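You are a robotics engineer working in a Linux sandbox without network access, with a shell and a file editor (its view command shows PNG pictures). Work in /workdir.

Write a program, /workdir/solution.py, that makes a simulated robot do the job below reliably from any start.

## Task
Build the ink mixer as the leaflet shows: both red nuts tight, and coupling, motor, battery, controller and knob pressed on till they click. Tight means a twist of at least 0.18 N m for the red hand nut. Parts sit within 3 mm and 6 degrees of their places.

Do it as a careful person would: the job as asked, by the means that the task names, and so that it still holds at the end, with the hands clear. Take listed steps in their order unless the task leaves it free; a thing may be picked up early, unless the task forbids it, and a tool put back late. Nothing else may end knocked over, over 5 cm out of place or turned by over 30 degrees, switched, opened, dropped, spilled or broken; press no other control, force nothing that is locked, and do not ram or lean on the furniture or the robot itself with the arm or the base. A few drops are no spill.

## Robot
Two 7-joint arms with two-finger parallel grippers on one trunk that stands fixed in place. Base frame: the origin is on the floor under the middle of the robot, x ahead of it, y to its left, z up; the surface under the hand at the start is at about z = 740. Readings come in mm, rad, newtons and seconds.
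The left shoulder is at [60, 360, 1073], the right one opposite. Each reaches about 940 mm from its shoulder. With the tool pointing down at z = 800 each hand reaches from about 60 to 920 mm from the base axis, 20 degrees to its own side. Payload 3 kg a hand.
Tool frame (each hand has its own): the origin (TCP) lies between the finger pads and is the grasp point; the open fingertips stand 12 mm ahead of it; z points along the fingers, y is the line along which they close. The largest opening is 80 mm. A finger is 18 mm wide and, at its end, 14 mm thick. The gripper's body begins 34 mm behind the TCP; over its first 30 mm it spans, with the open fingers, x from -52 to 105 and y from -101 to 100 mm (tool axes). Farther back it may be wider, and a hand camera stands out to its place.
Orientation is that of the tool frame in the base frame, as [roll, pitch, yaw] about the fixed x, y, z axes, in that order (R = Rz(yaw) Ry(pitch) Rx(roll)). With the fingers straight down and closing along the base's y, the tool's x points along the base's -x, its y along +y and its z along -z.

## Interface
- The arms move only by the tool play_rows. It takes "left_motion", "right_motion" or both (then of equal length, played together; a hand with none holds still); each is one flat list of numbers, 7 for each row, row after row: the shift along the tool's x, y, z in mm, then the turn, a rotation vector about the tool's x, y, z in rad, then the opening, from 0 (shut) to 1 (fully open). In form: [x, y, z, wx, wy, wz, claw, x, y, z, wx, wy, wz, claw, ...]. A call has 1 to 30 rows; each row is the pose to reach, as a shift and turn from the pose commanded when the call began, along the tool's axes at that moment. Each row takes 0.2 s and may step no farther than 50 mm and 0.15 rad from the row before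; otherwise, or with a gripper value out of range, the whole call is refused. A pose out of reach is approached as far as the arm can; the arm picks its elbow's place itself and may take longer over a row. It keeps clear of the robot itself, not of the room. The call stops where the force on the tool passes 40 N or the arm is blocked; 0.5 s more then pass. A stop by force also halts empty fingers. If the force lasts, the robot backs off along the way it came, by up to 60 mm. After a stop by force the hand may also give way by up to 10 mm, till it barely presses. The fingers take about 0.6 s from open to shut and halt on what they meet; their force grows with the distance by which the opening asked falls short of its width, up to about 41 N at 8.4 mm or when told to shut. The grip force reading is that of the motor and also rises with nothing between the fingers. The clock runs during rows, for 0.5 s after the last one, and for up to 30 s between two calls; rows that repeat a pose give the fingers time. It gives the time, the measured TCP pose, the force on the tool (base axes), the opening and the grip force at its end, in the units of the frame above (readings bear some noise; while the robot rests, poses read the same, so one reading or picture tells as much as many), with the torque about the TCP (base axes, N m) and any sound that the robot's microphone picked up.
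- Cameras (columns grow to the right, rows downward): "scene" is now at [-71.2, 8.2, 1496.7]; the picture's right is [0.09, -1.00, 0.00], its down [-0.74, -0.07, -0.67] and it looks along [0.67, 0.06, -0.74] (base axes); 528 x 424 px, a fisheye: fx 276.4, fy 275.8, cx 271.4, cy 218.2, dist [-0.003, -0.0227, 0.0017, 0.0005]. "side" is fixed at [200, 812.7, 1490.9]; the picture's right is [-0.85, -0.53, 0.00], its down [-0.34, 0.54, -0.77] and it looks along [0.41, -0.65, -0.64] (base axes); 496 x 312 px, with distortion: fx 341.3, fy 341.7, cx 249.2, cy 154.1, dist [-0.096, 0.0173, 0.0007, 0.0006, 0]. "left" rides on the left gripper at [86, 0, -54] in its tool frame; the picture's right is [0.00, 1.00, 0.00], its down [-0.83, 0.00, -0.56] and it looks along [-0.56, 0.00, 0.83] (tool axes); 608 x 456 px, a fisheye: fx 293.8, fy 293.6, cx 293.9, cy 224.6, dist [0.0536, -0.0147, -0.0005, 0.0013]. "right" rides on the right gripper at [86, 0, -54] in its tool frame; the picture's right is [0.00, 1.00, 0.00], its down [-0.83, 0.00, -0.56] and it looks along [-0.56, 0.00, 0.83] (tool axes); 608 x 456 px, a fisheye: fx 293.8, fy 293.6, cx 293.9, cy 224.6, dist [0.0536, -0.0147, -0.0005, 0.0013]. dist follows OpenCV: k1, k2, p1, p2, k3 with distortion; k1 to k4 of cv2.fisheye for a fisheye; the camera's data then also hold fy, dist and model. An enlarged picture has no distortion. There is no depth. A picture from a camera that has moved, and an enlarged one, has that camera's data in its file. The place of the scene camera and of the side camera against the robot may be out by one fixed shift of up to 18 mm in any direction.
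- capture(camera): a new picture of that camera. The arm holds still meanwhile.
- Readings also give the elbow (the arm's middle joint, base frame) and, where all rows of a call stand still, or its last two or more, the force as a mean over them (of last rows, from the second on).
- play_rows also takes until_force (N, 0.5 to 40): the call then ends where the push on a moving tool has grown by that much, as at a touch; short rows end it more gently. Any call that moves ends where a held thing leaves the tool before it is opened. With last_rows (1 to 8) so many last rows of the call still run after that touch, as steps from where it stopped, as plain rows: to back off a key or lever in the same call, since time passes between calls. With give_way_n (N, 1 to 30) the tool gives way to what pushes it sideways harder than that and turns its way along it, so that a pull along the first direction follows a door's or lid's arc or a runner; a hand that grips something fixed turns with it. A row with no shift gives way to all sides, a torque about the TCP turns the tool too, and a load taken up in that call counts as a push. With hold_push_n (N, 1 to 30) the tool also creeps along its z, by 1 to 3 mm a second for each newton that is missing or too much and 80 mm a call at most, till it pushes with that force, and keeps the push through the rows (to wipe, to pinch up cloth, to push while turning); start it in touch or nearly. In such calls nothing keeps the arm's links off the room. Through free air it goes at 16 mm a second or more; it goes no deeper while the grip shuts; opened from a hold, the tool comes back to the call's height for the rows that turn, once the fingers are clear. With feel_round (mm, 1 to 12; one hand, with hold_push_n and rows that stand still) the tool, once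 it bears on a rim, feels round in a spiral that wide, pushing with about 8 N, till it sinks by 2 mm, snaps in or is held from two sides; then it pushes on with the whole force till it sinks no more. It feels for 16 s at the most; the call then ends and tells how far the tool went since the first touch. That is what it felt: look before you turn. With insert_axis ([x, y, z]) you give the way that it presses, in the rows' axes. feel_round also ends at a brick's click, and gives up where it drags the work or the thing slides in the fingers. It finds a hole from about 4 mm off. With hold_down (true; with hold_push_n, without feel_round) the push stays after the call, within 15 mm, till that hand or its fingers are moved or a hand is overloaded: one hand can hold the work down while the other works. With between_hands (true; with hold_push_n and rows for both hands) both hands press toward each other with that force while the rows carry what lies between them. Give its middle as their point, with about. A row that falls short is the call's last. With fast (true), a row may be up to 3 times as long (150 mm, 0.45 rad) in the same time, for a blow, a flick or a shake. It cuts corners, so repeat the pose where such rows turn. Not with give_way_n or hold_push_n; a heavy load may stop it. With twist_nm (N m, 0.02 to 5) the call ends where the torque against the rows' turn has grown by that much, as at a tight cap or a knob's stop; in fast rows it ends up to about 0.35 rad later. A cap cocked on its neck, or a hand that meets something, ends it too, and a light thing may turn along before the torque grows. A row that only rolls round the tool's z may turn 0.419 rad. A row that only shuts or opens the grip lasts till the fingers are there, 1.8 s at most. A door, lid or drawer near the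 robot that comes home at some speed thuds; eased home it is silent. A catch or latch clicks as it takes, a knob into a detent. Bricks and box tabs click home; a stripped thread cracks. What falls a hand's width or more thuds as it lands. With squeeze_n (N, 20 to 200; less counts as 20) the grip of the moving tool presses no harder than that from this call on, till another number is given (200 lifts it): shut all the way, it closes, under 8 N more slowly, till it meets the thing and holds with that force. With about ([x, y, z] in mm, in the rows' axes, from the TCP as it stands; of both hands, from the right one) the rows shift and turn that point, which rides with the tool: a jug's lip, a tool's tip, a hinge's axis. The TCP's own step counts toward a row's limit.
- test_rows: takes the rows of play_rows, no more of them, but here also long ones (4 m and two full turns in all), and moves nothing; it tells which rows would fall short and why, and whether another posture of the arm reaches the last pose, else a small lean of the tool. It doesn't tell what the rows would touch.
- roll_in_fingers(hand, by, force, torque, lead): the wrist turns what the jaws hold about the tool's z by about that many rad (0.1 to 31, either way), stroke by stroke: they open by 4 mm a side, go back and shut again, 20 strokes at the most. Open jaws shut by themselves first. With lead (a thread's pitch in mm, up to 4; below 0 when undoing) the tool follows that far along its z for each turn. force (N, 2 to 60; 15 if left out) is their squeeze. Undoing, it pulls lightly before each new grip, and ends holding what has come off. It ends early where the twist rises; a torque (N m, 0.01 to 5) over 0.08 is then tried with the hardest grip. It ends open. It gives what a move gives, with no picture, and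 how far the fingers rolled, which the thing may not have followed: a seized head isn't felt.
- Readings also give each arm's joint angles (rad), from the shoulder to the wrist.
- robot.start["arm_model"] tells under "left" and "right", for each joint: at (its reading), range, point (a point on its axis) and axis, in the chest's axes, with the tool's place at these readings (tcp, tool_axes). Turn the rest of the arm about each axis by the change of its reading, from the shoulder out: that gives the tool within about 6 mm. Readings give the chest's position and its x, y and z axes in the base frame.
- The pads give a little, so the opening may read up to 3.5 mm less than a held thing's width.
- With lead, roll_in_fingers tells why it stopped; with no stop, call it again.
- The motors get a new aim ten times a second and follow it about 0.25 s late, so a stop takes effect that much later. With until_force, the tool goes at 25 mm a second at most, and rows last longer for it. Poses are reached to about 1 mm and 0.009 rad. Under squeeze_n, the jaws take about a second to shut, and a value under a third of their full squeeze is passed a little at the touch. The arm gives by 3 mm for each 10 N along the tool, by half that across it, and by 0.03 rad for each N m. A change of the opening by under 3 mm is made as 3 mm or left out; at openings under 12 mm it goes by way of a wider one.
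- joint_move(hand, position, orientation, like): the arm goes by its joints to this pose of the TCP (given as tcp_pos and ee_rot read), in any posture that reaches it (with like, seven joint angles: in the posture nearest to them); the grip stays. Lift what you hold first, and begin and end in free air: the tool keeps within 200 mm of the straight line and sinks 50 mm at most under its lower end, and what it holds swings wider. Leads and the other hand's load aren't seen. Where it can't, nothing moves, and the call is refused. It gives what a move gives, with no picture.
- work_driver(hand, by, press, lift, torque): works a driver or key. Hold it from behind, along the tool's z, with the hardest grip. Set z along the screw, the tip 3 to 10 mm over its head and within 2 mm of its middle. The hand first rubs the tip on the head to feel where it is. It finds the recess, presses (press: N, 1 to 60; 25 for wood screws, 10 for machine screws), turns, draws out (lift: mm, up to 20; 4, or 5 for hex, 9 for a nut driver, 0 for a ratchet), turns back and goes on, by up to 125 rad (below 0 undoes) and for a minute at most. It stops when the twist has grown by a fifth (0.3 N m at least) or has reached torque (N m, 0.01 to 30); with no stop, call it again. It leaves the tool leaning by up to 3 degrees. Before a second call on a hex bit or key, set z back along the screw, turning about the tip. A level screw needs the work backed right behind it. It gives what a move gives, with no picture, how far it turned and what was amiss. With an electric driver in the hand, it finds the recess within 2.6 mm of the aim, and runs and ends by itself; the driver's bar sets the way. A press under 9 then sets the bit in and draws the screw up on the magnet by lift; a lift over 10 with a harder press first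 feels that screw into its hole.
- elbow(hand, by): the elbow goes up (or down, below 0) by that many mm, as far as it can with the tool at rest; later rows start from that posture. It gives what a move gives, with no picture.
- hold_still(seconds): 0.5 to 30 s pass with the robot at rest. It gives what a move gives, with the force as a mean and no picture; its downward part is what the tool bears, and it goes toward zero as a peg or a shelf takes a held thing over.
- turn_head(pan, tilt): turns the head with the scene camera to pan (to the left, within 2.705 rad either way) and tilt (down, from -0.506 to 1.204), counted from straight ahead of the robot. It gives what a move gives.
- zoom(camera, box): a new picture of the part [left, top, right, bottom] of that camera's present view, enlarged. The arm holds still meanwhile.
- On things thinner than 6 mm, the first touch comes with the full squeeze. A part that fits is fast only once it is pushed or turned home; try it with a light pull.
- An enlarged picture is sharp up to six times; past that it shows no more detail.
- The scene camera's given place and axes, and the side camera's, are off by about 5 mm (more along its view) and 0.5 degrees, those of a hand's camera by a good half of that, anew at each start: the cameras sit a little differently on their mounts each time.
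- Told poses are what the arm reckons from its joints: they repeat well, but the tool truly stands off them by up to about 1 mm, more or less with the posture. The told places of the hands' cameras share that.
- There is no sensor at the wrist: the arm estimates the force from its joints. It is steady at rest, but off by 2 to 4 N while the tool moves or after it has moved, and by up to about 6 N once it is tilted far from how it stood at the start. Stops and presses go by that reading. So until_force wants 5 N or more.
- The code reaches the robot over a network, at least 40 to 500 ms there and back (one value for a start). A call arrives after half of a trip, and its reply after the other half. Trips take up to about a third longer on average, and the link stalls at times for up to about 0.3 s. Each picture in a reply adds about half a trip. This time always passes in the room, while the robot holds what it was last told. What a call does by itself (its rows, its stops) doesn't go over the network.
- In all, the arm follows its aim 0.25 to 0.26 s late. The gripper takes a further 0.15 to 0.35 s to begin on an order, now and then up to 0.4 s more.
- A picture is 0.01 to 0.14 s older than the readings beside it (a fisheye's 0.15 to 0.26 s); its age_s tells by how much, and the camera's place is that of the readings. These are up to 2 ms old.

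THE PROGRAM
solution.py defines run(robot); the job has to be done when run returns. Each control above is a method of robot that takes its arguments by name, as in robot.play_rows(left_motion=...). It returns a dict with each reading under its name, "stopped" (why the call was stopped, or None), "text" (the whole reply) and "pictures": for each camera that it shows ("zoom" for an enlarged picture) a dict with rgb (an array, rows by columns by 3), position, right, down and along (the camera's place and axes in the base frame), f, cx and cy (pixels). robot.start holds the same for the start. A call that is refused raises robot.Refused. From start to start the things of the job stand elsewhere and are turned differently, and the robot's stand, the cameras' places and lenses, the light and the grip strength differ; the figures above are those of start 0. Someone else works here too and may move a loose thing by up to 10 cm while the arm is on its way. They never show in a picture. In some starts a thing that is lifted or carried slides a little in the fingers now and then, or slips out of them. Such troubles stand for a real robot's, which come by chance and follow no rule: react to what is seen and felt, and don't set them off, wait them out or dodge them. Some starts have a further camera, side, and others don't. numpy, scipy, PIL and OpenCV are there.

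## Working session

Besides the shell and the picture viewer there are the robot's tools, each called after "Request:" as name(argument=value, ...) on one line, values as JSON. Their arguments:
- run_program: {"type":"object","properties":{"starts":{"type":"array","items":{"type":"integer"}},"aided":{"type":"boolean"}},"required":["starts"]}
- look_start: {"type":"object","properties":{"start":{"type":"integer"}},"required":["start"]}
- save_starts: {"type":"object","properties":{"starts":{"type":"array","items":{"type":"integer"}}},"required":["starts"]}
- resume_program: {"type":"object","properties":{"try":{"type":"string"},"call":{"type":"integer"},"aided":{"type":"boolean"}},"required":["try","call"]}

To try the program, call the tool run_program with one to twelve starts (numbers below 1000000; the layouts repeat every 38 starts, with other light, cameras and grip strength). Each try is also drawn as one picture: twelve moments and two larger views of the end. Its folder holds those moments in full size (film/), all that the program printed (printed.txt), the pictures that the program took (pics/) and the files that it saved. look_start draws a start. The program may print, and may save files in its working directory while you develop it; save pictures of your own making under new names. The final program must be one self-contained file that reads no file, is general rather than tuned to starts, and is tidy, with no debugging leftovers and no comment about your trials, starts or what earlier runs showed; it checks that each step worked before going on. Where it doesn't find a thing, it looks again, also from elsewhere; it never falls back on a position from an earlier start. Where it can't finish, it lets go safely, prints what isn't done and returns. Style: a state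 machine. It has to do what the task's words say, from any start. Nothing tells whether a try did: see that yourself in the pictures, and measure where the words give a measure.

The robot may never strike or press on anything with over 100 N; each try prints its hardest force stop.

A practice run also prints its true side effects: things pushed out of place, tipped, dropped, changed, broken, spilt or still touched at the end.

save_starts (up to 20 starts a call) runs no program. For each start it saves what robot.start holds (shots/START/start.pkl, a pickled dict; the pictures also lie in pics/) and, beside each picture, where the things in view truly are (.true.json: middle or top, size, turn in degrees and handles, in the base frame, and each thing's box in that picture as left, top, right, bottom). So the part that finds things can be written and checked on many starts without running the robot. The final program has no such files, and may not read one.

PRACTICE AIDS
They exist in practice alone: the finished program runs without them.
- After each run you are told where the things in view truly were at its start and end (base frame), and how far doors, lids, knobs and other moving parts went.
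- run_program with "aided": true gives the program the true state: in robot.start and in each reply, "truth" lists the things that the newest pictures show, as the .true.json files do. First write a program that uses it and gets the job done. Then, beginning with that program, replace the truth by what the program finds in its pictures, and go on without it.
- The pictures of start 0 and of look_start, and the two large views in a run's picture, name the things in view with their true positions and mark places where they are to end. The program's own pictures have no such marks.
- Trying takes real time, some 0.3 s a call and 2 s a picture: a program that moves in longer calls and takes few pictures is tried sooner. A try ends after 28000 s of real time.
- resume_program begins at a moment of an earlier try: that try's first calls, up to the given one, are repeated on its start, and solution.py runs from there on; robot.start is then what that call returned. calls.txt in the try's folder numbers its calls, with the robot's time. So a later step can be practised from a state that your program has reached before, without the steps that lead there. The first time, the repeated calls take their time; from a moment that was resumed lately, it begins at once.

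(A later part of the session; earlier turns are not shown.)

View /tmp/m.png

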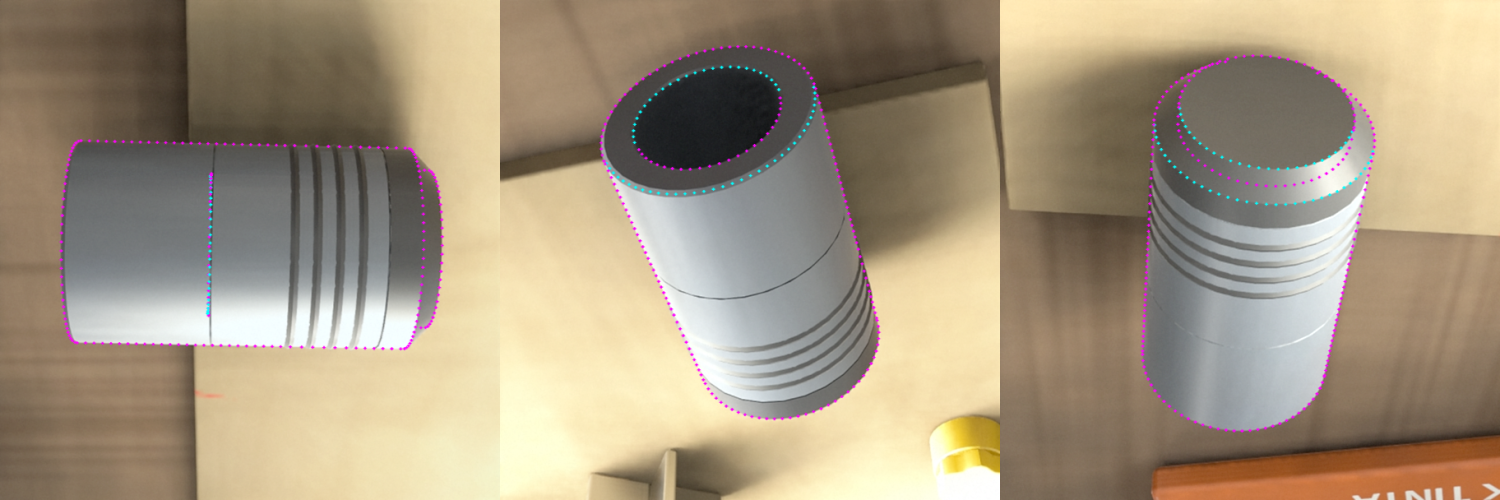

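```bash
cd /workdir && ls -la . src dev runs && cat src/00_head.py src/10_shapes.py src/15_parts.py
```

```text
.:
total 68
drwxr-xr-x  8 agent agent  4096 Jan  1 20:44 .
drwxr-xr-x 22 root  root   4096 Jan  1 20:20 ..
drwxr-xr-x  2 agent agent  4096 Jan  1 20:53 dev
drwxr-xr-x  2 agent agent  4096 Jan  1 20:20 pics
drwxr-xr-x  8 agent agent  4096 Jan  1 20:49 runs
drwxr-xr-x 40 agent agent  4096 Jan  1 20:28 shots
-rw-r--r--  1 agent agent 31149 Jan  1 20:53 solution.py
drwxr-xr-x  2 agent agent  4096 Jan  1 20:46 src
drwxr-xr-x  3 agent agent  4096 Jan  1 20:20 start0

dev:
total 60
drwxr-xr-x 2 agent agent 4096 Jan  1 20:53 .
drwxr-xr-x 8 agent agent 4096 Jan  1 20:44 ..
-rw-r--r-- 1 agent agent 4731 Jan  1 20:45 dims.py
-rw-r--r-- 1 agent agent 3964 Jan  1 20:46 e1.py
-rw-r--r-- 1 agent agent 1926 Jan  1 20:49 e2.py
-rw-r--r-- 1 agent agent  587 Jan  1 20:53 e3.py
-rw-r--r-- 1 agent agent  487 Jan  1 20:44 m1.py
-rw-r--r-- 1 agent agent  457 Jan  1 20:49 m2.py
-rw-r--r-- 1 agent agent  901 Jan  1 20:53 m3.py
-rw-r--r-- 1 agent agent  825 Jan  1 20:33 tools.py
-rw-r--r-- 1 agent agent 1510 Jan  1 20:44 viz.py
-rw-r--r-- 1 agent agent  874 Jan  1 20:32 x1.py
-rw-r--r-- 1 agent agent 1202 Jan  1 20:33 x2.py
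-rw-r--r-- 1 agent agent 1562 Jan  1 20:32 xlib.py

runs:
total 32
drwxr-xr-x 8 agent agent 4096 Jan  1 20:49 .
drwxr-xr-x 8 agent agent 4096 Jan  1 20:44 ..
drwxr-xr-x 4 agent agent 4096 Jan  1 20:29 003_start0
drwxr-xr-x 4 agent agent 4096 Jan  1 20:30 004_start0
drwxr-xr-x 4 agent agent 4096 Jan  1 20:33 005_start0
drwxr-xr-x 4 agent agent 4096 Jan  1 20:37 006_start0
drwxr-xr-x 4 agent agent 4096 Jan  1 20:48 007_start0
drwxr-xr-x 4 agent agent 4096 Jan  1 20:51 008_start0

src:
total 44
drwxr-xr-x 2 agent agent  4096 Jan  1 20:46 .
drwxr-xr-x 8 agent agent  4096 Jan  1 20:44 ..
-rw-r--r-- 1 agent agent  2453 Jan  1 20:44 00_head.py
-rw-r--r-- 1 agent agent  8112 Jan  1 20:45 10_shapes.py
-rw-r--r-- 1 agent agent  2045 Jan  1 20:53 15_parts.py
-rw-r--r-- 1 agent agent 10497 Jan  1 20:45 20_vision.py
-rw-r--r-- 1 agent agent  7455 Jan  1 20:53 30_arm.py
"""Builds the ink mixer as its leaflet shows.

Every part is found by fitting its edges to pictures of the hand cameras. A part that lies
tipped or out of reach is first stood on a free spot of the table. It is then carried over its
place, measured in the fingers, set in by feel and checked in a new picture.
Lengths are in mm, angles in rad and poses 4 x 4 matrices in the base frame.
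"""
import cv2
import numpy as np
from scipy.spatial.transform import Rotation

TABLE = 740.0
BOARD = 748.0
UP = np.array([0.0, 0.0, 1.0])


# ------------------------------------------------------------------ poses

def pose(position=(0, 0, 0), rotation=None):
    result = np.eye(4)
    result[:3, 3] = position
    if rotation is not None:
        result[:3, :3] = rotation
    return result


def turn(axis, angle):
    return pose(rotation=Rotation.from_euler(axis, angle).as_matrix())


def shift(x=0.0, y=0.0, z=0.0):
    return pose((x, y, z))


def rotation_of(vector):
    return cv2.Rodrigues(np.asarray(vector, float))[0]


def vector_of(rotation):
    return Rotation.from_matrix(rotation[..., :3, :3]).as_rotvec()


def inverse(frame):
    return np.linalg.inv(frame)


def place(frame, points):
    """Points given in a frame, as seen from outside it."""
    return points @ frame[:3, :3].T + frame[:3, 3]


def local(frame, points):
    """Points as seen from a frame."""
    return (points - frame[:3, 3]) @ frame[:3, :3]


def length(vectors):
    return np.sqrt((np.asarray(vectors) ** 2).sum(-1))


def unit(vectors):
    return vectors / (length(vectors)[..., None] + 1e-12)


def dot(a, b):
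    return (a * b).sum(-1)


def wrap(angle, period=2 * np.pi):
    return (angle + period / 2) % period - period / 2


def heading(vector):
    return np.arctan2(vector[..., 1], vector[..., 0])


def lean(frame):
    """The angle between a frame's z axis and the vertical."""
    return np.arccos(np.clip(frame[..., 2, 2], -1, 1))


def swing(a, b):
    """The smallest rotation that takes direction a to direction b."""
    axis = np.cross(a, b)
    if length(axis) < 1e-9:
        axis = np.cross(a, (1.0, 0.0, 0.0) if abs(a[0]) < 0.9 else (0.0, 1.0, 0.0))
    return rotation_of(unit(axis) * np.arccos(np.clip(dot(a, b), -1, 1)))


def nudged(frame, step, pivot):
    """A frame shifted by step[:3] and turned by step[3:] about a pivot."""
    rotation = rotation_of(step[3:])
    return pose(pivot + step[:3] - rotation @ pivot, rotation) @ frame


# ------------------------------------------------------------------ shapes

class Solid:
    """An upright prism: round for one size, square-cornered for two, with a like hole.

    lobes is (count, depth) for a wavy outline. Edges are rounded by bevel.
    """

    def __init__(self, size, z, hole=None, at=(0, 0), bevel=0.5, lobes=None, seen=True):
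        self.round = np.isscalar(size)
        self.half = np.array(size, float) / 2
        self.hole = None if hole is None else np.array(hole, float) / 2
        self.low, self.high = z
        self.at = np.array(at, float)
        self.bevel, self.lobes, self.seen = bevel, lobes, seen

    def outline(self, half, lobes, spacing):
        """Points round a cross-section, with their outward normals."""
        if self.round:
            count, depth = lobes or (0, 0)
            steps = max(16, int(2 * np.pi * half / spacing))
            angle = (np.arange(steps) + 0.5) * 2 * np.pi / steps
            radius = half - depth * (1 - np.cos(count * angle)) / 2
            normal = angle + np.arctan(depth * count * np.sin(count * angle) / 2 / radius)
            return (radius[:, None] * np.c_[np.cos(angle), np.sin(angle)],
                    np.c_[np.cos(normal), np.sin(normal)])
        points, normals = [], []
        for axis in (0, 1):
            steps = max(2, int(2 * half[1 - axis] / spacing))
            along = (np.arange(steps) + 0.5) * 2 / steps - 1
            for side in (-1, 1):
                normal = side * np.eye(2)[axis]
                points.append((normal + np.outer(along, np.eye(2)[1 - axis])) * half)
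                normals.append(np.tile(normal, (steps, 1)))
        return np.vstack(points), np.vstack(normals)

    def creases(self, spacing):
        """Rows of a point on an edge, the normals of its two faces and its rounding."""
        rows = []
        for half, lobes, out in ((self.half, self.lobes, 1), (self.hole, None, -1)):
            if half is None:
                continue
            points, normals = self.outline(half, lobes, spacing)
            for z, face in ((self.low, -1), (self.high, 1)):
                rows += [(*(p + self.at), z, *(out * n), 0, 0, 0, face, self.bevel)
                         for p, n in zip(points, normals)]
        if not self.round:
            rows += [(*(self.at + self.half * (x, y)), z, x, 0, 0, 0, y, 0, self.bevel)
                     for z in self.heights(spacing) for x in (-1, 1) for y in (-1, 1)]
        return rows

    def flanks(self, spacing):
        """Rows of a point on the axis and a signed radius: a round wall's two contours."""
        if not self.round or self.lobes:
            return []
        return [(*self.at, z, side * self.half) for z in self.heights(spacing) for side in (-1, 1)]

    def heights(self, spacing):
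        steps = max(1, int((self.high - self.low) / spacing))
        return self.low + (np.arange(steps) + 0.5) * (self.high - self.low) / steps

    def sideways(self, flat, half):
        if self.round:
            return np.hypot(flat[..., 0], flat[..., 1]) - half
        x, y = np.abs(flat[..., 0]) - half[0], np.abs(flat[..., 1]) - half[1]
        return np.where((x > 0) & (y > 0), np.hypot(x, y), np.maximum(x, y))

    def distance(self, points):
        """How far points are outside the solid; negative inside."""
        flat = points[..., :2] - self.at
        side = self.sideways(flat, self.half)
        if self.hole is not None:
            side = np.maximum(side, -self.sideways(flat, self.hole))
        end = np.maximum(self.low - points[..., 2], points[..., 2] - self.high)
        return np.where((side > 0) & (end > 0), np.hypot(side, end), np.maximum(side, end))

    def hides(self, points, eye, grow):
        """Whether the solid, grown by some mm, stands between each point and the eye."""
        start = points - (*self.at, 0)
        ray = eye - points + 1e-9
        first, last = np.zeros(len(points)), np.ones(len(points))
        slabs = [(2, self.low - grow, self.high + grow)]
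        if self.round:
            radius = self.half + grow - (self.lobes[1] if self.lobes else 0)
            square = dot(ray[:, :2], ray[:, :2])
            middle = -dot(start[:, :2], ray[:, :2]) / square
            span = middle ** 2 - (dot(start[:, :2], start[:, :2]) - radius ** 2) / square
            span = np.sign(span) * np.sqrt(np.abs(span))
            first, last = np.maximum(first, middle - span), np.minimum(last, middle + span)
        else:
            slabs += [(axis, -self.half[axis] - grow, self.half[axis] + grow) for axis in (0, 1)]
        for axis, low, high in slabs:
            a, b = (low - start[:, axis]) / ray[:, axis], (high - start[:, axis]) / ray[:, axis]
            first, last = np.maximum(first, np.minimum(a, b)), np.minimum(last, np.maximum(a, b))
        hidden = first < last
        if self.hole is not None:
            walls = [self.sideways(start + ray * t[:, None], self.hole - grow) for t in (first, last)]
            hidden &= np.maximum(*walls) > 0
        return hidden


class Shape:
    """A rigid thing made of solids, with sample points along its edges.

    mouths are the rims of drilled holes, as (x, y, z, diameter).
    """

    def __init__(self, *solids, mouths=(), spacing=1.5):
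        self.solids, self.spacing = solids, spacing
        seen = [solid for solid in solids if solid.seen]
        creases = []
        for solid in seen:
            rows = np.array(solid.creases(spacing))
            point, a, b = rows[:, :3], 0.1 * rows[:, 3:6], 0.1 * rows[:, 6:9]
            beside_a, beside_b, across = (
                sum((other.distance(point + step) < 0 for other in solids if other is not solid), np.zeros(len(rows))) > 0
                for step in (a - b, b - a, a + b))
            creases.append(rows[np.where(across, ~(beside_a & beside_b), ~(beside_a | beside_b))])
        for x, y, z, diameter in mouths:
            points, normals = Solid(diameter, (0, z)).outline(diameter / 2, None, spacing)
            creases.append([(*(p + (x, y)), z, *-n, 0, 0, 0, 1, 0.5) for p, n in zip(points, normals)])
        self.creases = np.vstack(creases)
        self.flanks = np.array([row for solid in seen for row in solid.flanks(spacing)]).reshape(-1, 4)
        self.points = np.array([(*(p + solid.at), z) for solid in solids
                                for p in solid.outline(solid.half, None, 5.0)[0]
                                for z in np.linspace(solid.low, solid.high, 2 + int((solid.high - solid.low) / 9))])
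        self.centre = (self.points.min(0) + self.points.max(0)) / 2
        self.radius = length(self.points - self.centre).max()

    def distance(self, points):
        return np.min([solid.distance(points) for solid in self.solids], axis=0)

    def hides(self, points, eye, grow):
        return np.any([solid.hides(points, eye, grow) for solid in self.solids], axis=0)

    def edges(self, eye):
        """The edges seen from an eye: points, directions and whether each bounds a surface."""
        corner, a, b, bevel = np.split(self.creases, (3, 6, 9), axis=1)
        sight = unit(eye - corner)
        faces_a, faces_b = dot(a, sight) > 0, dot(b, sight) > 0
        along, contour = np.cross(a, b), faces_a != faces_b
        out = unit(np.cross(along, sight))
        out = np.where(contour[:, None], out * np.sign(dot(out, a + b))[:, None], (a + b) * np.sqrt(0.5))
        front = faces_a | faces_b
        axis, radius = self.flanks[:, :3], self.flanks[:, 3:]
        away = length((eye - axis)[:, :2])[:, None] + 1e-9
        toward = (eye - axis) * (1, 1, 0) / away
        near = np.minimum(np.abs(radius) / away, 1)
        flank = axis + np.abs(radius) * near * toward + radius * np.sqrt(1 - near ** 2) * np.cross(UP, toward)
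        points = np.vstack([(corner + bevel * (out - a - b))[front], flank])
        along = np.vstack([along[front], np.tile(UP, (len(flank), 1))])
        contour = np.r_[contour[front], np.ones(len(flank), bool)]
        free = ~self.hides(points + 0.3 * unit(eye - points), eye, -0.55)
        return points[free], along[free], contour[free]


POST, HUB = 75.0, -10.0
SHAPES = dict(
    stand=Shape(Solid((210, 150), (1.5, 12.5), bevel=1), Solid(67.6, (12.5, 20.5), hole=57.8, at=(HUB, 0)),
                *[Solid(size, z, at=(x, 0), bevel=bevel) for x in (-POST, POST)
                  for size, z, bevel in ((9.8, (12.5, 108.5), 1), (8, (108.5, 122.3), 2))], spacing=3),
    beaker=Shape(Solid(56, (0, 70), hole=50), Solid(50, (0, 3), seen=False), spacing=2.5),
    paddle=Shape(Solid((46, 3), (0, 23)), Solid((3, 46), (0, 23)), Solid(12, (19, 116), bevel=2), spacing=2),
    lid=Shape(Solid(58, (6, 16), hole=15.2), Solid(48, (0, 6), hole=15.2), spacing=2),
    spacer=Shape(Solid(24, (0, 88), hole=11), spacing=2),
    bridge=Shape(Solid((186, 32), (0, 10)), Solid((62, 152), (0, 10), at=(HUB, 0)),
                 Solid(55.2, (10, 15.5), hole=49.2, at=(HUB, 0)),
                 Solid((57, 37), (10, 17), hole=(51.2, 31.2), at=(HUB, 56)),
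                 Solid((47, 37), (10, 17), hole=(41.2, 31.2), at=(HUB, -56)),
                 mouths=((-POST, 0, 10, 10.4), (POST, 0, 10, 10.4), (HUB, 0, 10, 18.4)), spacing=3),
    bush=Shape(Solid(28, (8, 17), hole=13), Solid(17.6, (0, 8), hole=13)),
    nut=Shape(Solid(28, (6, 18), hole=8, lobes=(6, 2.5)), Solid(17, (0, 6), hole=8)),
    coupling=Shape(Solid(24, (0, 12), hole=12.5), Solid(23.8, (12, 19), lobes=(6, 1.8))),
    motor=Shape(Solid(48, (0, 32), hole=34, bevel=1), Solid(46, (32, 79), seen=False), Solid(38, (79, 84)),
                *[Solid(48, z) for z in ((32, 50), (52, 55.5), (57.5, 61), (63, 66.5), (68.5, 79))], spacing=2.5),
    battery=Shape(Solid((50, 30), (0, 36), bevel=1), Solid((46, 26), (36, 40), bevel=1), spacing=2),
    controller=Shape(Solid((40, 30), (0, 22), bevel=1), Solid(6, (22, 31), bevel=1.5)),
    knob=Shape(Solid(24, (0, 11.2), hole=6.4), Solid(23.5, (11.2, 18))),
)

FINGER = Shape(Solid((18, 15), (-7, 12), at=(0, 7.5)), Solid((19, 15), (-15, -5), at=(0, 14.5)),
               Solid((21, 15), (-34, -14), at=(0, 19.5)), spacing=4)
PALM = Shape(Solid((42, 204), (-104, -34)), spacing=8)
```

```bash
cd /workdir && cat src/20_vision.py src/30_arm.py dev/e3.py
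```

```text
# ------------------------------------------------------------------ pictures and fitting

class Picture:
    """One picture with its camera. mount is the camera's true place against its told one."""

    def __init__(self, data, mount, blinds=()):
        self.rgb = np.asarray(data["rgb"])
        axes = np.column_stack([data["right"], data["down"], data["along"]])
        self.told = pose(data["position"], Rotation.from_matrix(axes).as_matrix())
        self.mount, self.blinds = mount, list(blinds)
        self.focal = np.array([data["f"], data.get("fy", data["f"])], float)
        self.middle = np.array([data["cx"], data["cy"]], float)
        self.fisheye = np.array(data["dist"][:4], float) if data.get("model") == "fisheye" else None
        self.levels = {}

    @property
    def frame(self):
        return self.told @ self.mount

    @property
    def eye(self):
        return self.frame[:3, 3]

    def bend(self, angle):
        if self.fisheye is None:
            return np.tan(np.minimum(angle, 1.5))
        return angle * np.polyval([*self.fisheye[::-1], 1], angle ** 2)

    def pixels(self, points):
        seen = local(self.frame, points)
        off = np.hypot(seen[..., 0], seen[..., 1]) + 1e-9
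        return self.middle + self.focal * seen[..., :2] * (self.bend(np.arctan2(off, seen[..., 2])) / off)[..., None]

    def rays(self, pixels):
        flat = (np.asarray(pixels, float) - self.middle) / self.focal
        angles = np.linspace(0, 1.45, 600)
        angle = np.interp(length(flat), self.bend(angles), angles)[..., None]
        return np.concatenate([unit(flat) * np.sin(angle), np.cos(angle)], -1) @ self.frame[:3, :3].T

    def on_level(self, pixels, z):
        rays = self.rays(pixels)
        return self.eye + rays * (z - self.eye[2]) / np.minimum(rays[..., 2:], -1e-3)

    def scale(self, point):
        """Pixels for each mm at a point."""
        return self.focal[0] / length(point - self.eye)

    def frames(self, pixels, margin=4):
        inside = ((pixels > margin) & (pixels < np.array(self.rgb.shape[1::-1]) - 1 - margin)).all(-1)
        return inside if self.fisheye is None else inside & (length(pixels - self.middle) < 1.08 * self.focal[0])

    def shows(self, points, others=()):
        """Which points lie in the picture and behind neither a hand nor one of the others."""
        shown = self.frames(self.pixels(points))
        middle, eye = points.mean(0), self.eye
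        spread = length(points - middle).max()
        for (shape, frame), grow in [(b, 1.5) for b in self.blinds] + [(o, -0.3) for o in others]:
            centre = place(frame, shape.centre)
            nearest = eye + (middle - eye) * np.clip(dot(centre - eye, middle - eye) / dot(middle - eye, middle - eye), 0, 1)
            if length(centre - nearest) < shape.radius + spread:
                shown &= ~shape.hides(local(frame, points), local(frame, eye), grow)
        return shown

    def slopes(self, blur):
        """The colour gradients along columns and rows, scaled to the height of a step."""
        blur = 2 ** (round(2 * np.log2(max(blur, 1))) / 2)
        if blur not in self.levels:
            image = np.log(cv2.GaussianBlur(self.rgb.astype(np.float32), (0, 0), blur) + 40) * (0.5 + blur)
            self.levels[blur] = [cv2.Sobel(image, cv2.CV_32F, x, 1 - x, scale=0.125) for x in (1, 0)]
        return self.levels[blur]

    def strength(self, pixels, across, blur):
        """How strong an edge runs through each pixel, square to the direction across."""
        where = pixels.astype(np.float32)
        x, y = (cv2.remap(s, where, None, cv2.INTER_LINEAR, borderMode=cv2.BORDER_REPLICATE) for s in self.slopes(blur))
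        c, s = across[..., :1].astype(np.float32), across[..., 1:].astype(np.float32)
        return np.maximum(length(c * x + s * y) - length(c * y - s * x), 0)


def sample(image, pixels):
    return cv2.remap(image, pixels.reshape(1, -1, 2).astype(np.float32), None, cv2.INTER_LINEAR)[0]


class Trace:
    """A shape's edge points in one picture, and the picture's edges within reach of each."""

    FAINT = 0.022

    def __init__(self, picture, shape, frame, reach, others):
        points, along, contour = shape.edges(local(frame, picture.eye))
        points, along = place(frame, points), along @ frame[:3, :3].T
        across = np.cross(along, unit(points - picture.eye))
        keep = picture.shows(points, others) & (length(across) > 0.25)
        self.picture, self.points, self.across = picture, points[keep], unit(across[keep])
        self.extent = length(across[keep]) * shape.spacing
        self.contour = contour[keep]
        if len(self.points):
            self.search(along[keep], reach)

    def search(self, along, reach):
        picture = self.picture
        pixels = picture.pixels(self.points)
        normal = unit((picture.pixels(self.points + along) - pixels)[:, ::-1] * (1, -1))
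        scale = dot(picture.pixels(self.points + self.across) - pixels, normal)
        normal, scale = normal * np.sign(scale)[:, None], np.abs(scale)
        self.grain = 1 / np.median(scale)
        span = max(reach / self.grain, 3)
        blur = max(1.0, span / 14)
        offsets = np.linspace(-span, span, 2 * int(span / (0.7 * blur)) + 3)
        line = pixels[:, None] + normal[:, None] * offsets[:, None]
        profile = picture.strength(line, normal[:, None], blur)
        before, here, after = profile[:, :-2], profile[:, 1:-1], profile[:, 2:]
        peak = (here > before) & (here >= after)
        exact = 0.5 * (after - before) / np.maximum(2 * here - before - after, 1e-9)
        self.offsets = (offsets[1:-1] + np.where(peak, exact, 0) * (offsets[1] - offsets[0])) / scale[:, None]
        self.heights = np.where(peak, here ** 2 / (here ** 2 + self.FAINT ** 2), 0) * (0.5 + 0.5 * here / (here.max(1, keepdims=True) + 1e-9))

    def match(self, moved, width):
        """Where the edges pull points that have moved across by some mm, and how surely."""
        width = max(width, 0.8 * self.grain)
        pull = self.heights * np.exp(-0.5 * ((self.offsets - moved[:, None]) / width) ** 2)
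        return dot(pull, self.offsets) / (pull.sum(1) + 1e-9), pull.max(1)


class Fit:
    """A pose, the share of its edges that the pictures bear out, and the evidence in mm of edge."""

    def __init__(self, frame, share=0.0, evidence=-np.inf, extent=0.0):
        self.frame, self.share, self.evidence, self.extent = frame, share, evidence, extent


FREE = (30, 30, 30, 0.6, 0.6, 0.6)
FLAT = (30, 30, 4, 0.002, 0.002, 0.6)


def fit(shape, frame, pictures, reaches=(4, 1.5, 0.8), freedom=FREE, others=()):
    """Moves a shape till its edges lie on those of the pictures.

    reaches are the search widths of the rounds; freedom is how far the pose may be off,
    along and about the base axes.
    """
    stiffness = np.diag(1 / np.array(freedom, float) ** 2)
    gone = np.zeros(6)
    for reach in reaches:
        traces = [t for t in (Trace(p, shape, frame, reach, others) for p in pictures) if len(t.points)]
        if not traces:
            return Fit(frame)
        pivot = place(frame, shape.centre)
        levers = [np.c_[t.across, np.cross(t.points - pivot, t.across)] for t in traces]
        damping = np.diag(np.r_[np.ones(3) * 0.05, np.ones(3) * shape.radius ** 2] / reach ** 2)
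        step = np.zeros(6)
        for width in reach * np.array([0.6, 0.5, 0.4, 0.3, 0.25, 0.2, 0.2]):
            system, pull = stiffness + damping, damping @ step - stiffness @ gone
            for trace, lever in zip(traces, levers):
                aim, sure = trace.match(lever @ step, width)
                weight = 0.2 * sure * trace.extent * np.where(trace.contour, 1, 0.4) / max(width, trace.grain) ** 2
                system, pull = system + (lever.T * weight) @ lever, pull + lever.T @ (weight * aim)
            step = np.linalg.solve(system, pull)
        frame, gone = nudged(frame, step, pivot), gone + step
    sure = np.concatenate([t.match(lever @ step, 0.4)[1] for t, lever in zip(traces, levers)])
    extent = np.concatenate([t.extent * np.where(t.contour, 1, 0.5) for t in traces])
    return Fit(frame, dot(sure, extent) / extent.sum(), dot(sure - 0.4, extent), extent.sum())


def calibrate(things, pictures, reaches=(6, 3, 1.5, 0.8)):
    """Fits the cameras' mounts together with the poses of (shape, frame, freedom) things."""
    mounts = list({id(p.mount): p.mount for p in pictures}.values())
    frames = [frame for _, frame, _ in things]
    stiffness = np.diag(1 / np.concatenate([t[2] for t in things] + [(3, 3, 3, 0.006, 0.006, 0.006)] * len(mounts)) ** 2)
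    gone = np.zeros(len(stiffness))
    for reach in reaches:
        traces, levers = [], []
        pivots = [place(frame, thing[0].centre) for thing, frame in zip(things, frames)]
        for index, (shape, _, _) in enumerate(things):
            others = [(t[0], f) for k, (t, f) in enumerate(zip(things, frames)) if k != index]
            for picture in pictures:
                trace = Trace(picture, shape, frames[index], reach, others)
                if len(trace.points):
                    lever = np.zeros((len(trace.points), len(gone) // 6, 6))
                    lever[:, index] = np.c_[trace.across, np.cross(trace.points - pivots[index], trace.across)]
                    across = trace.across @ picture.frame[:3, :3]
                    slot = len(things) + [m is picture.mount for m in mounts].index(True)
                    lever[:, slot] = -np.c_[across, np.cross(local(picture.frame, trace.points), across)]
                    traces.append(trace)
                    levers.append(lever.reshape(len(lever), -1))
        step = np.zeros(len(gone))
        for width in reach * np.array([0.6, 0.5, 0.4, 0.3, 0.25, 0.2, 0.2]):
            system, pull = stiffness, -stiffness @ gone
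            for trace, lever in zip(traces, levers):
                aim, sure = trace.match(lever @ step, width)
                weight = 0.03 * sure * trace.extent * np.where(trace.contour, 1, 0.4) / max(width, trace.grain) ** 2
                system, pull = system + (lever.T * weight) @ lever, pull + lever.T @ (weight * aim)
            step = np.linalg.solve(system, pull)
        gone, steps = gone + step, step.reshape(-1, 6)
        frames = [nudged(*each) for each in zip(frames, steps, pivots)]
        for mount, change in zip(mounts, steps[len(things):]):
            mount[:] = mount @ pose(change[:3], rotation_of(change[3:]))
    return frames


# ------------------------------------------------------------------ arms

DOWN = pose(rotation=np.diag([-1.0, 1.0, -1.0]))
WIDE = 80.0


def tool_at(position, yaw=0.0, pitch=0.0):
    """A tool pose pointing down, turned by yaw and then pitched about its closing line."""
    return pose(position) @ turn("z", yaw) @ DOWN @ turn("y", pitch)


class Linkage:
    """The kinematics of one arm, for many postures at a time."""

    def __init__(self, model, chest):
        self.axes = np.array(model["axis"]) @ chest[:3, :3].T
        self.points = place(chest, np.array(model["point"]))
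        self.rest = np.array(model["at"])
        self.low, self.high = np.array(model["range"]).T
        self.tool = chest @ pose(model["tcp"], Rotation.from_matrix(np.array(model["tool_axes"]).T).as_matrix())
        self.skews = np.cross(np.eye(3)[None], unit(self.axes)[:, None])

    def forward(self, joints):
        """The tool's poses, and the joints' axes and points."""
        rotation, origin = np.tile(np.eye(3), (len(joints), 1, 1)), np.zeros((len(joints), 3))
        axes, points = [], []
        for axis, point, skew, angle in zip(self.axes, self.points, self.skews, (joints - self.rest).T):
            axes.append(rotation @ axis)
            points.append(rotation @ point + origin)
            angle = angle[:, None, None]
            rotation = rotation @ (np.eye(3) + np.sin(angle) * skew + (1 - np.cos(angle)) * (skew @ skew))
            origin = points[-1] - rotation @ point
        tools = np.tile(np.eye(4), (len(joints), 1, 1))
        tools[:, :3, :3], tools[:, :3, 3] = rotation, origin
        return tools @ self.tool, np.stack(axes, 1), np.stack(points, 1)

    def solve(self, targets, seed=None, rounds=30):
        """Elbow-up postures for tool poses, and by how many mm each misses."""
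        if seed is None:
            bearing = heading(targets[:, :3, 3] - self.points[0]) * self.axes[0, 2]
            seed = np.tile((0, 0.4, 0, 1.9, 0, 0.9, 0), (len(targets), 1)) + np.outer(bearing, np.eye(7)[0])
            x = np.einsum("nij,ni->nj", self.forward(seed)[0][:, :3, :3], targets[:, :3, 0])
            seed[:, 6] += heading(x) * self.roll_sign
        joints = np.broadcast_to(seed, (len(targets), 7)).copy()
        middle, half = (self.high + self.low) / 2, (self.high - self.low) / 2
        for _ in range(rounds):
            tools, axes, points = self.forward(joints)
            error = np.c_[(targets[:, :3, 3] - tools[:, :3, 3]) / 300, vector_of(targets[:, :3, :3] @ tools[:, :3, :3].transpose(0, 2, 1))]
            jacobian = np.concatenate([np.cross(axes, tools[:, None, :3, 3] - points) / 300, axes], 2)
            ease = -0.3 * ((joints - middle) / half) ** 7 * (1, 1, 1, 0, 1, 1, 0) - 0.1 * joints * (0, 0, 1, 0, 0.3, 0, 0)
            wanted = error - np.einsum("nji,nj->ni", jacobian, ease)
            gram = jacobian.transpose(0, 2, 1) @ jacobian + 1e-3 * np.eye(6)
            step = ease + (jacobian @ np.linalg.solve(gram, wanted[..., None]))[..., 0]
            joints += step * np.minimum(1, 0.4 / (np.abs(step).max(1, keepdims=True) + 1e-9))
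            joints[:, :6] = np.clip(joints[:, :6], self.low[:6] + 0.05, self.high[:6] - 0.05)
        joints[:, 6] = middle[6] + wrap(joints[:, 6] - middle[6])
        return joints, 300 * length(error)

    @property
    def roll_sign(self):
        return np.sign(dot(self.axes[6], self.tool[:3, 2]))


class Arm:
    """One arm with its gripper and camera."""

    def __init__(self, robot, side):
        self.robot, self.side, self.reply = robot, side, robot.start
        self.out = 1 if side == "left" else -1
        chest = pose(robot.start["chest position"], np.array(robot.start["chest axes"]).T)
        self.linkage = Linkage(robot.start["arm_model"][side], chest)
        self.opening = WIDE
        self.mount = np.eye(4)
        self.lens = robot.start["pictures"][side]
        self.camera = inverse(self.tool) @ Picture(self.lens, np.eye(4)).told

    def reading(self, name):
        return np.array(self.reply[f"{self.side}_{name}"], float)

    @property
    def tool(self):
        return pose(self.reading("tcp_pos"), Rotation.from_euler("xyz", self.reading("ee_rot")).as_matrix())

    @property
    def width(self):
        return float(self.reading("gripper_width"))

    @property
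    def joints(self):
        return self.reading("joint angles")

    def play(self, frames, **options):
        """Plays tool poses as rows. Tells whether they ran to their end."""
        for first in range(0, len(frames), 30):
            steps = inverse(self.tool) @ np.array(frames[first:first + 30])
            rows = np.c_[steps[:, :3, 3], vector_of(steps), np.full(len(steps), self.opening / WIDE)]
            self.reply = self.robot.play_rows(**{f"{self.side}_motion": rows.ravel().tolist()}, **options)
            if self.reply["stopped"]:
                return False
        return True

    def path(self, start, target, pace=1.0):
        """Eased poses on a straight line, rolling the way that the wrist allows."""
        tilt = vector_of(swing(start[:3, 2], target[:3, 2]))
        roll = heading((rotation_of(tilt) @ start[:3, :3]).T @ target[:3, 0])
        way = target[:3, 3] - start[:3, 3]
        if abs(roll) > 0.3:
            wrist = self.linkage.solve(np.array([start, target]))[0][:, 6]
            wrist[0] = self.joints[6] + wrap(wrist[0] - self.joints[6])
            roll += 2 * np.pi * round((self.linkage.roll_sign * (wrist[1] - wrist[0]) - roll) / (2 * np.pi))
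        cruise = max(length(way) / 42, np.hypot(length(tilt), roll) / 0.13) / pace
        speeds = np.ones(1) if cruise < 0.3 else np.r_[0.5, np.ones(int(cruise)), 0.5]
        return [pose(start[:3, 3] + s * way, rotation_of(s * tilt) @ start[:3, :3]) @ turn("z", s * roll)
                for s in np.cumsum(speeds) / speeds.sum()]

    def move(self, target, pace=1.0, rest=0, **options):
        return self.play(self.path(self.tool, target, pace) + [target] * rest, **options)

    def jaws(self, opening, **options):
        self.opening = float(np.clip(opening, 0, WIDE))
        self.play([self.tool] * 2, **options)

    def blinds(self):
        """The fingers and the palm, as things that hide others."""
        finger = shift(y=self.width / 2)
        return [(FINGER, self.tool @ finger), (FINGER, self.tool @ turn("z", np.pi) @ finger), (PALM, self.tool)]

    def look(self):
        return Picture(self.robot.capture(camera=self.side)["pictures"][self.side], self.mount, self.blinds())

    def zoom(self, points, margin=8.0):
        """An enlarged picture of the place round some points."""
        view = Picture(self.lens, self.mount)
        view.told = self.tool @ self.camera
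        pixels = view.pixels(points)
        size = np.array(view.rgb.shape[1::-1])
        middle = (pixels.min(0) + pixels.max(0)) / 2
        half = max(np.ptp(pixels, axis=0).max() / 2 + margin * view.scale(points.mean(0)), size[0] / 14)
        box = np.r_[np.clip(middle - half, 0, size - 20), np.clip(middle + half, 20, size)]
        data = self.robot.zoom(camera=self.side, box=box.tolist())["pictures"]["zoom"]
        return Picture(data, self.mount, self.blinds())

    def viewpoint(self, point, distance, yaw, pitch=0.0):
        """The tool pose that has a point in the middle of the camera's view."""
        tool = tool_at((0, 0, 0), yaw, pitch)
        return pose(point - place(tool @ self.camera, UP * distance)) @ tool

import pickle
def run(robot):
    L,R=Arm(robot,'left'),Arm(robot,'right'); out=[]
    R.move(tool_at((430,-430,1080)))
    for a,b,views in ((L,R,[((520,230),0,.25),((520,560),0,.25),((700,520),-1.3,.2),((720,250),-2.4,0.0)]),(R,L,[((520,-330),0,.25),((520,-40),0,.25),((720,-150),2.0,0)])):
        if a is R: b.move(tool_at((430,430,1080)))
        for (x,y),yaw,pitch in views:
            T=tool_at((x,y,960),yaw,pitch); a.move(T,rest=2)
            d=robot.capture(camera=a.side); out.append((a.side,d['pictures'][a.side],a.tool,a.width))
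    pickle.dump(out,open('out.pkl','wb'))
```

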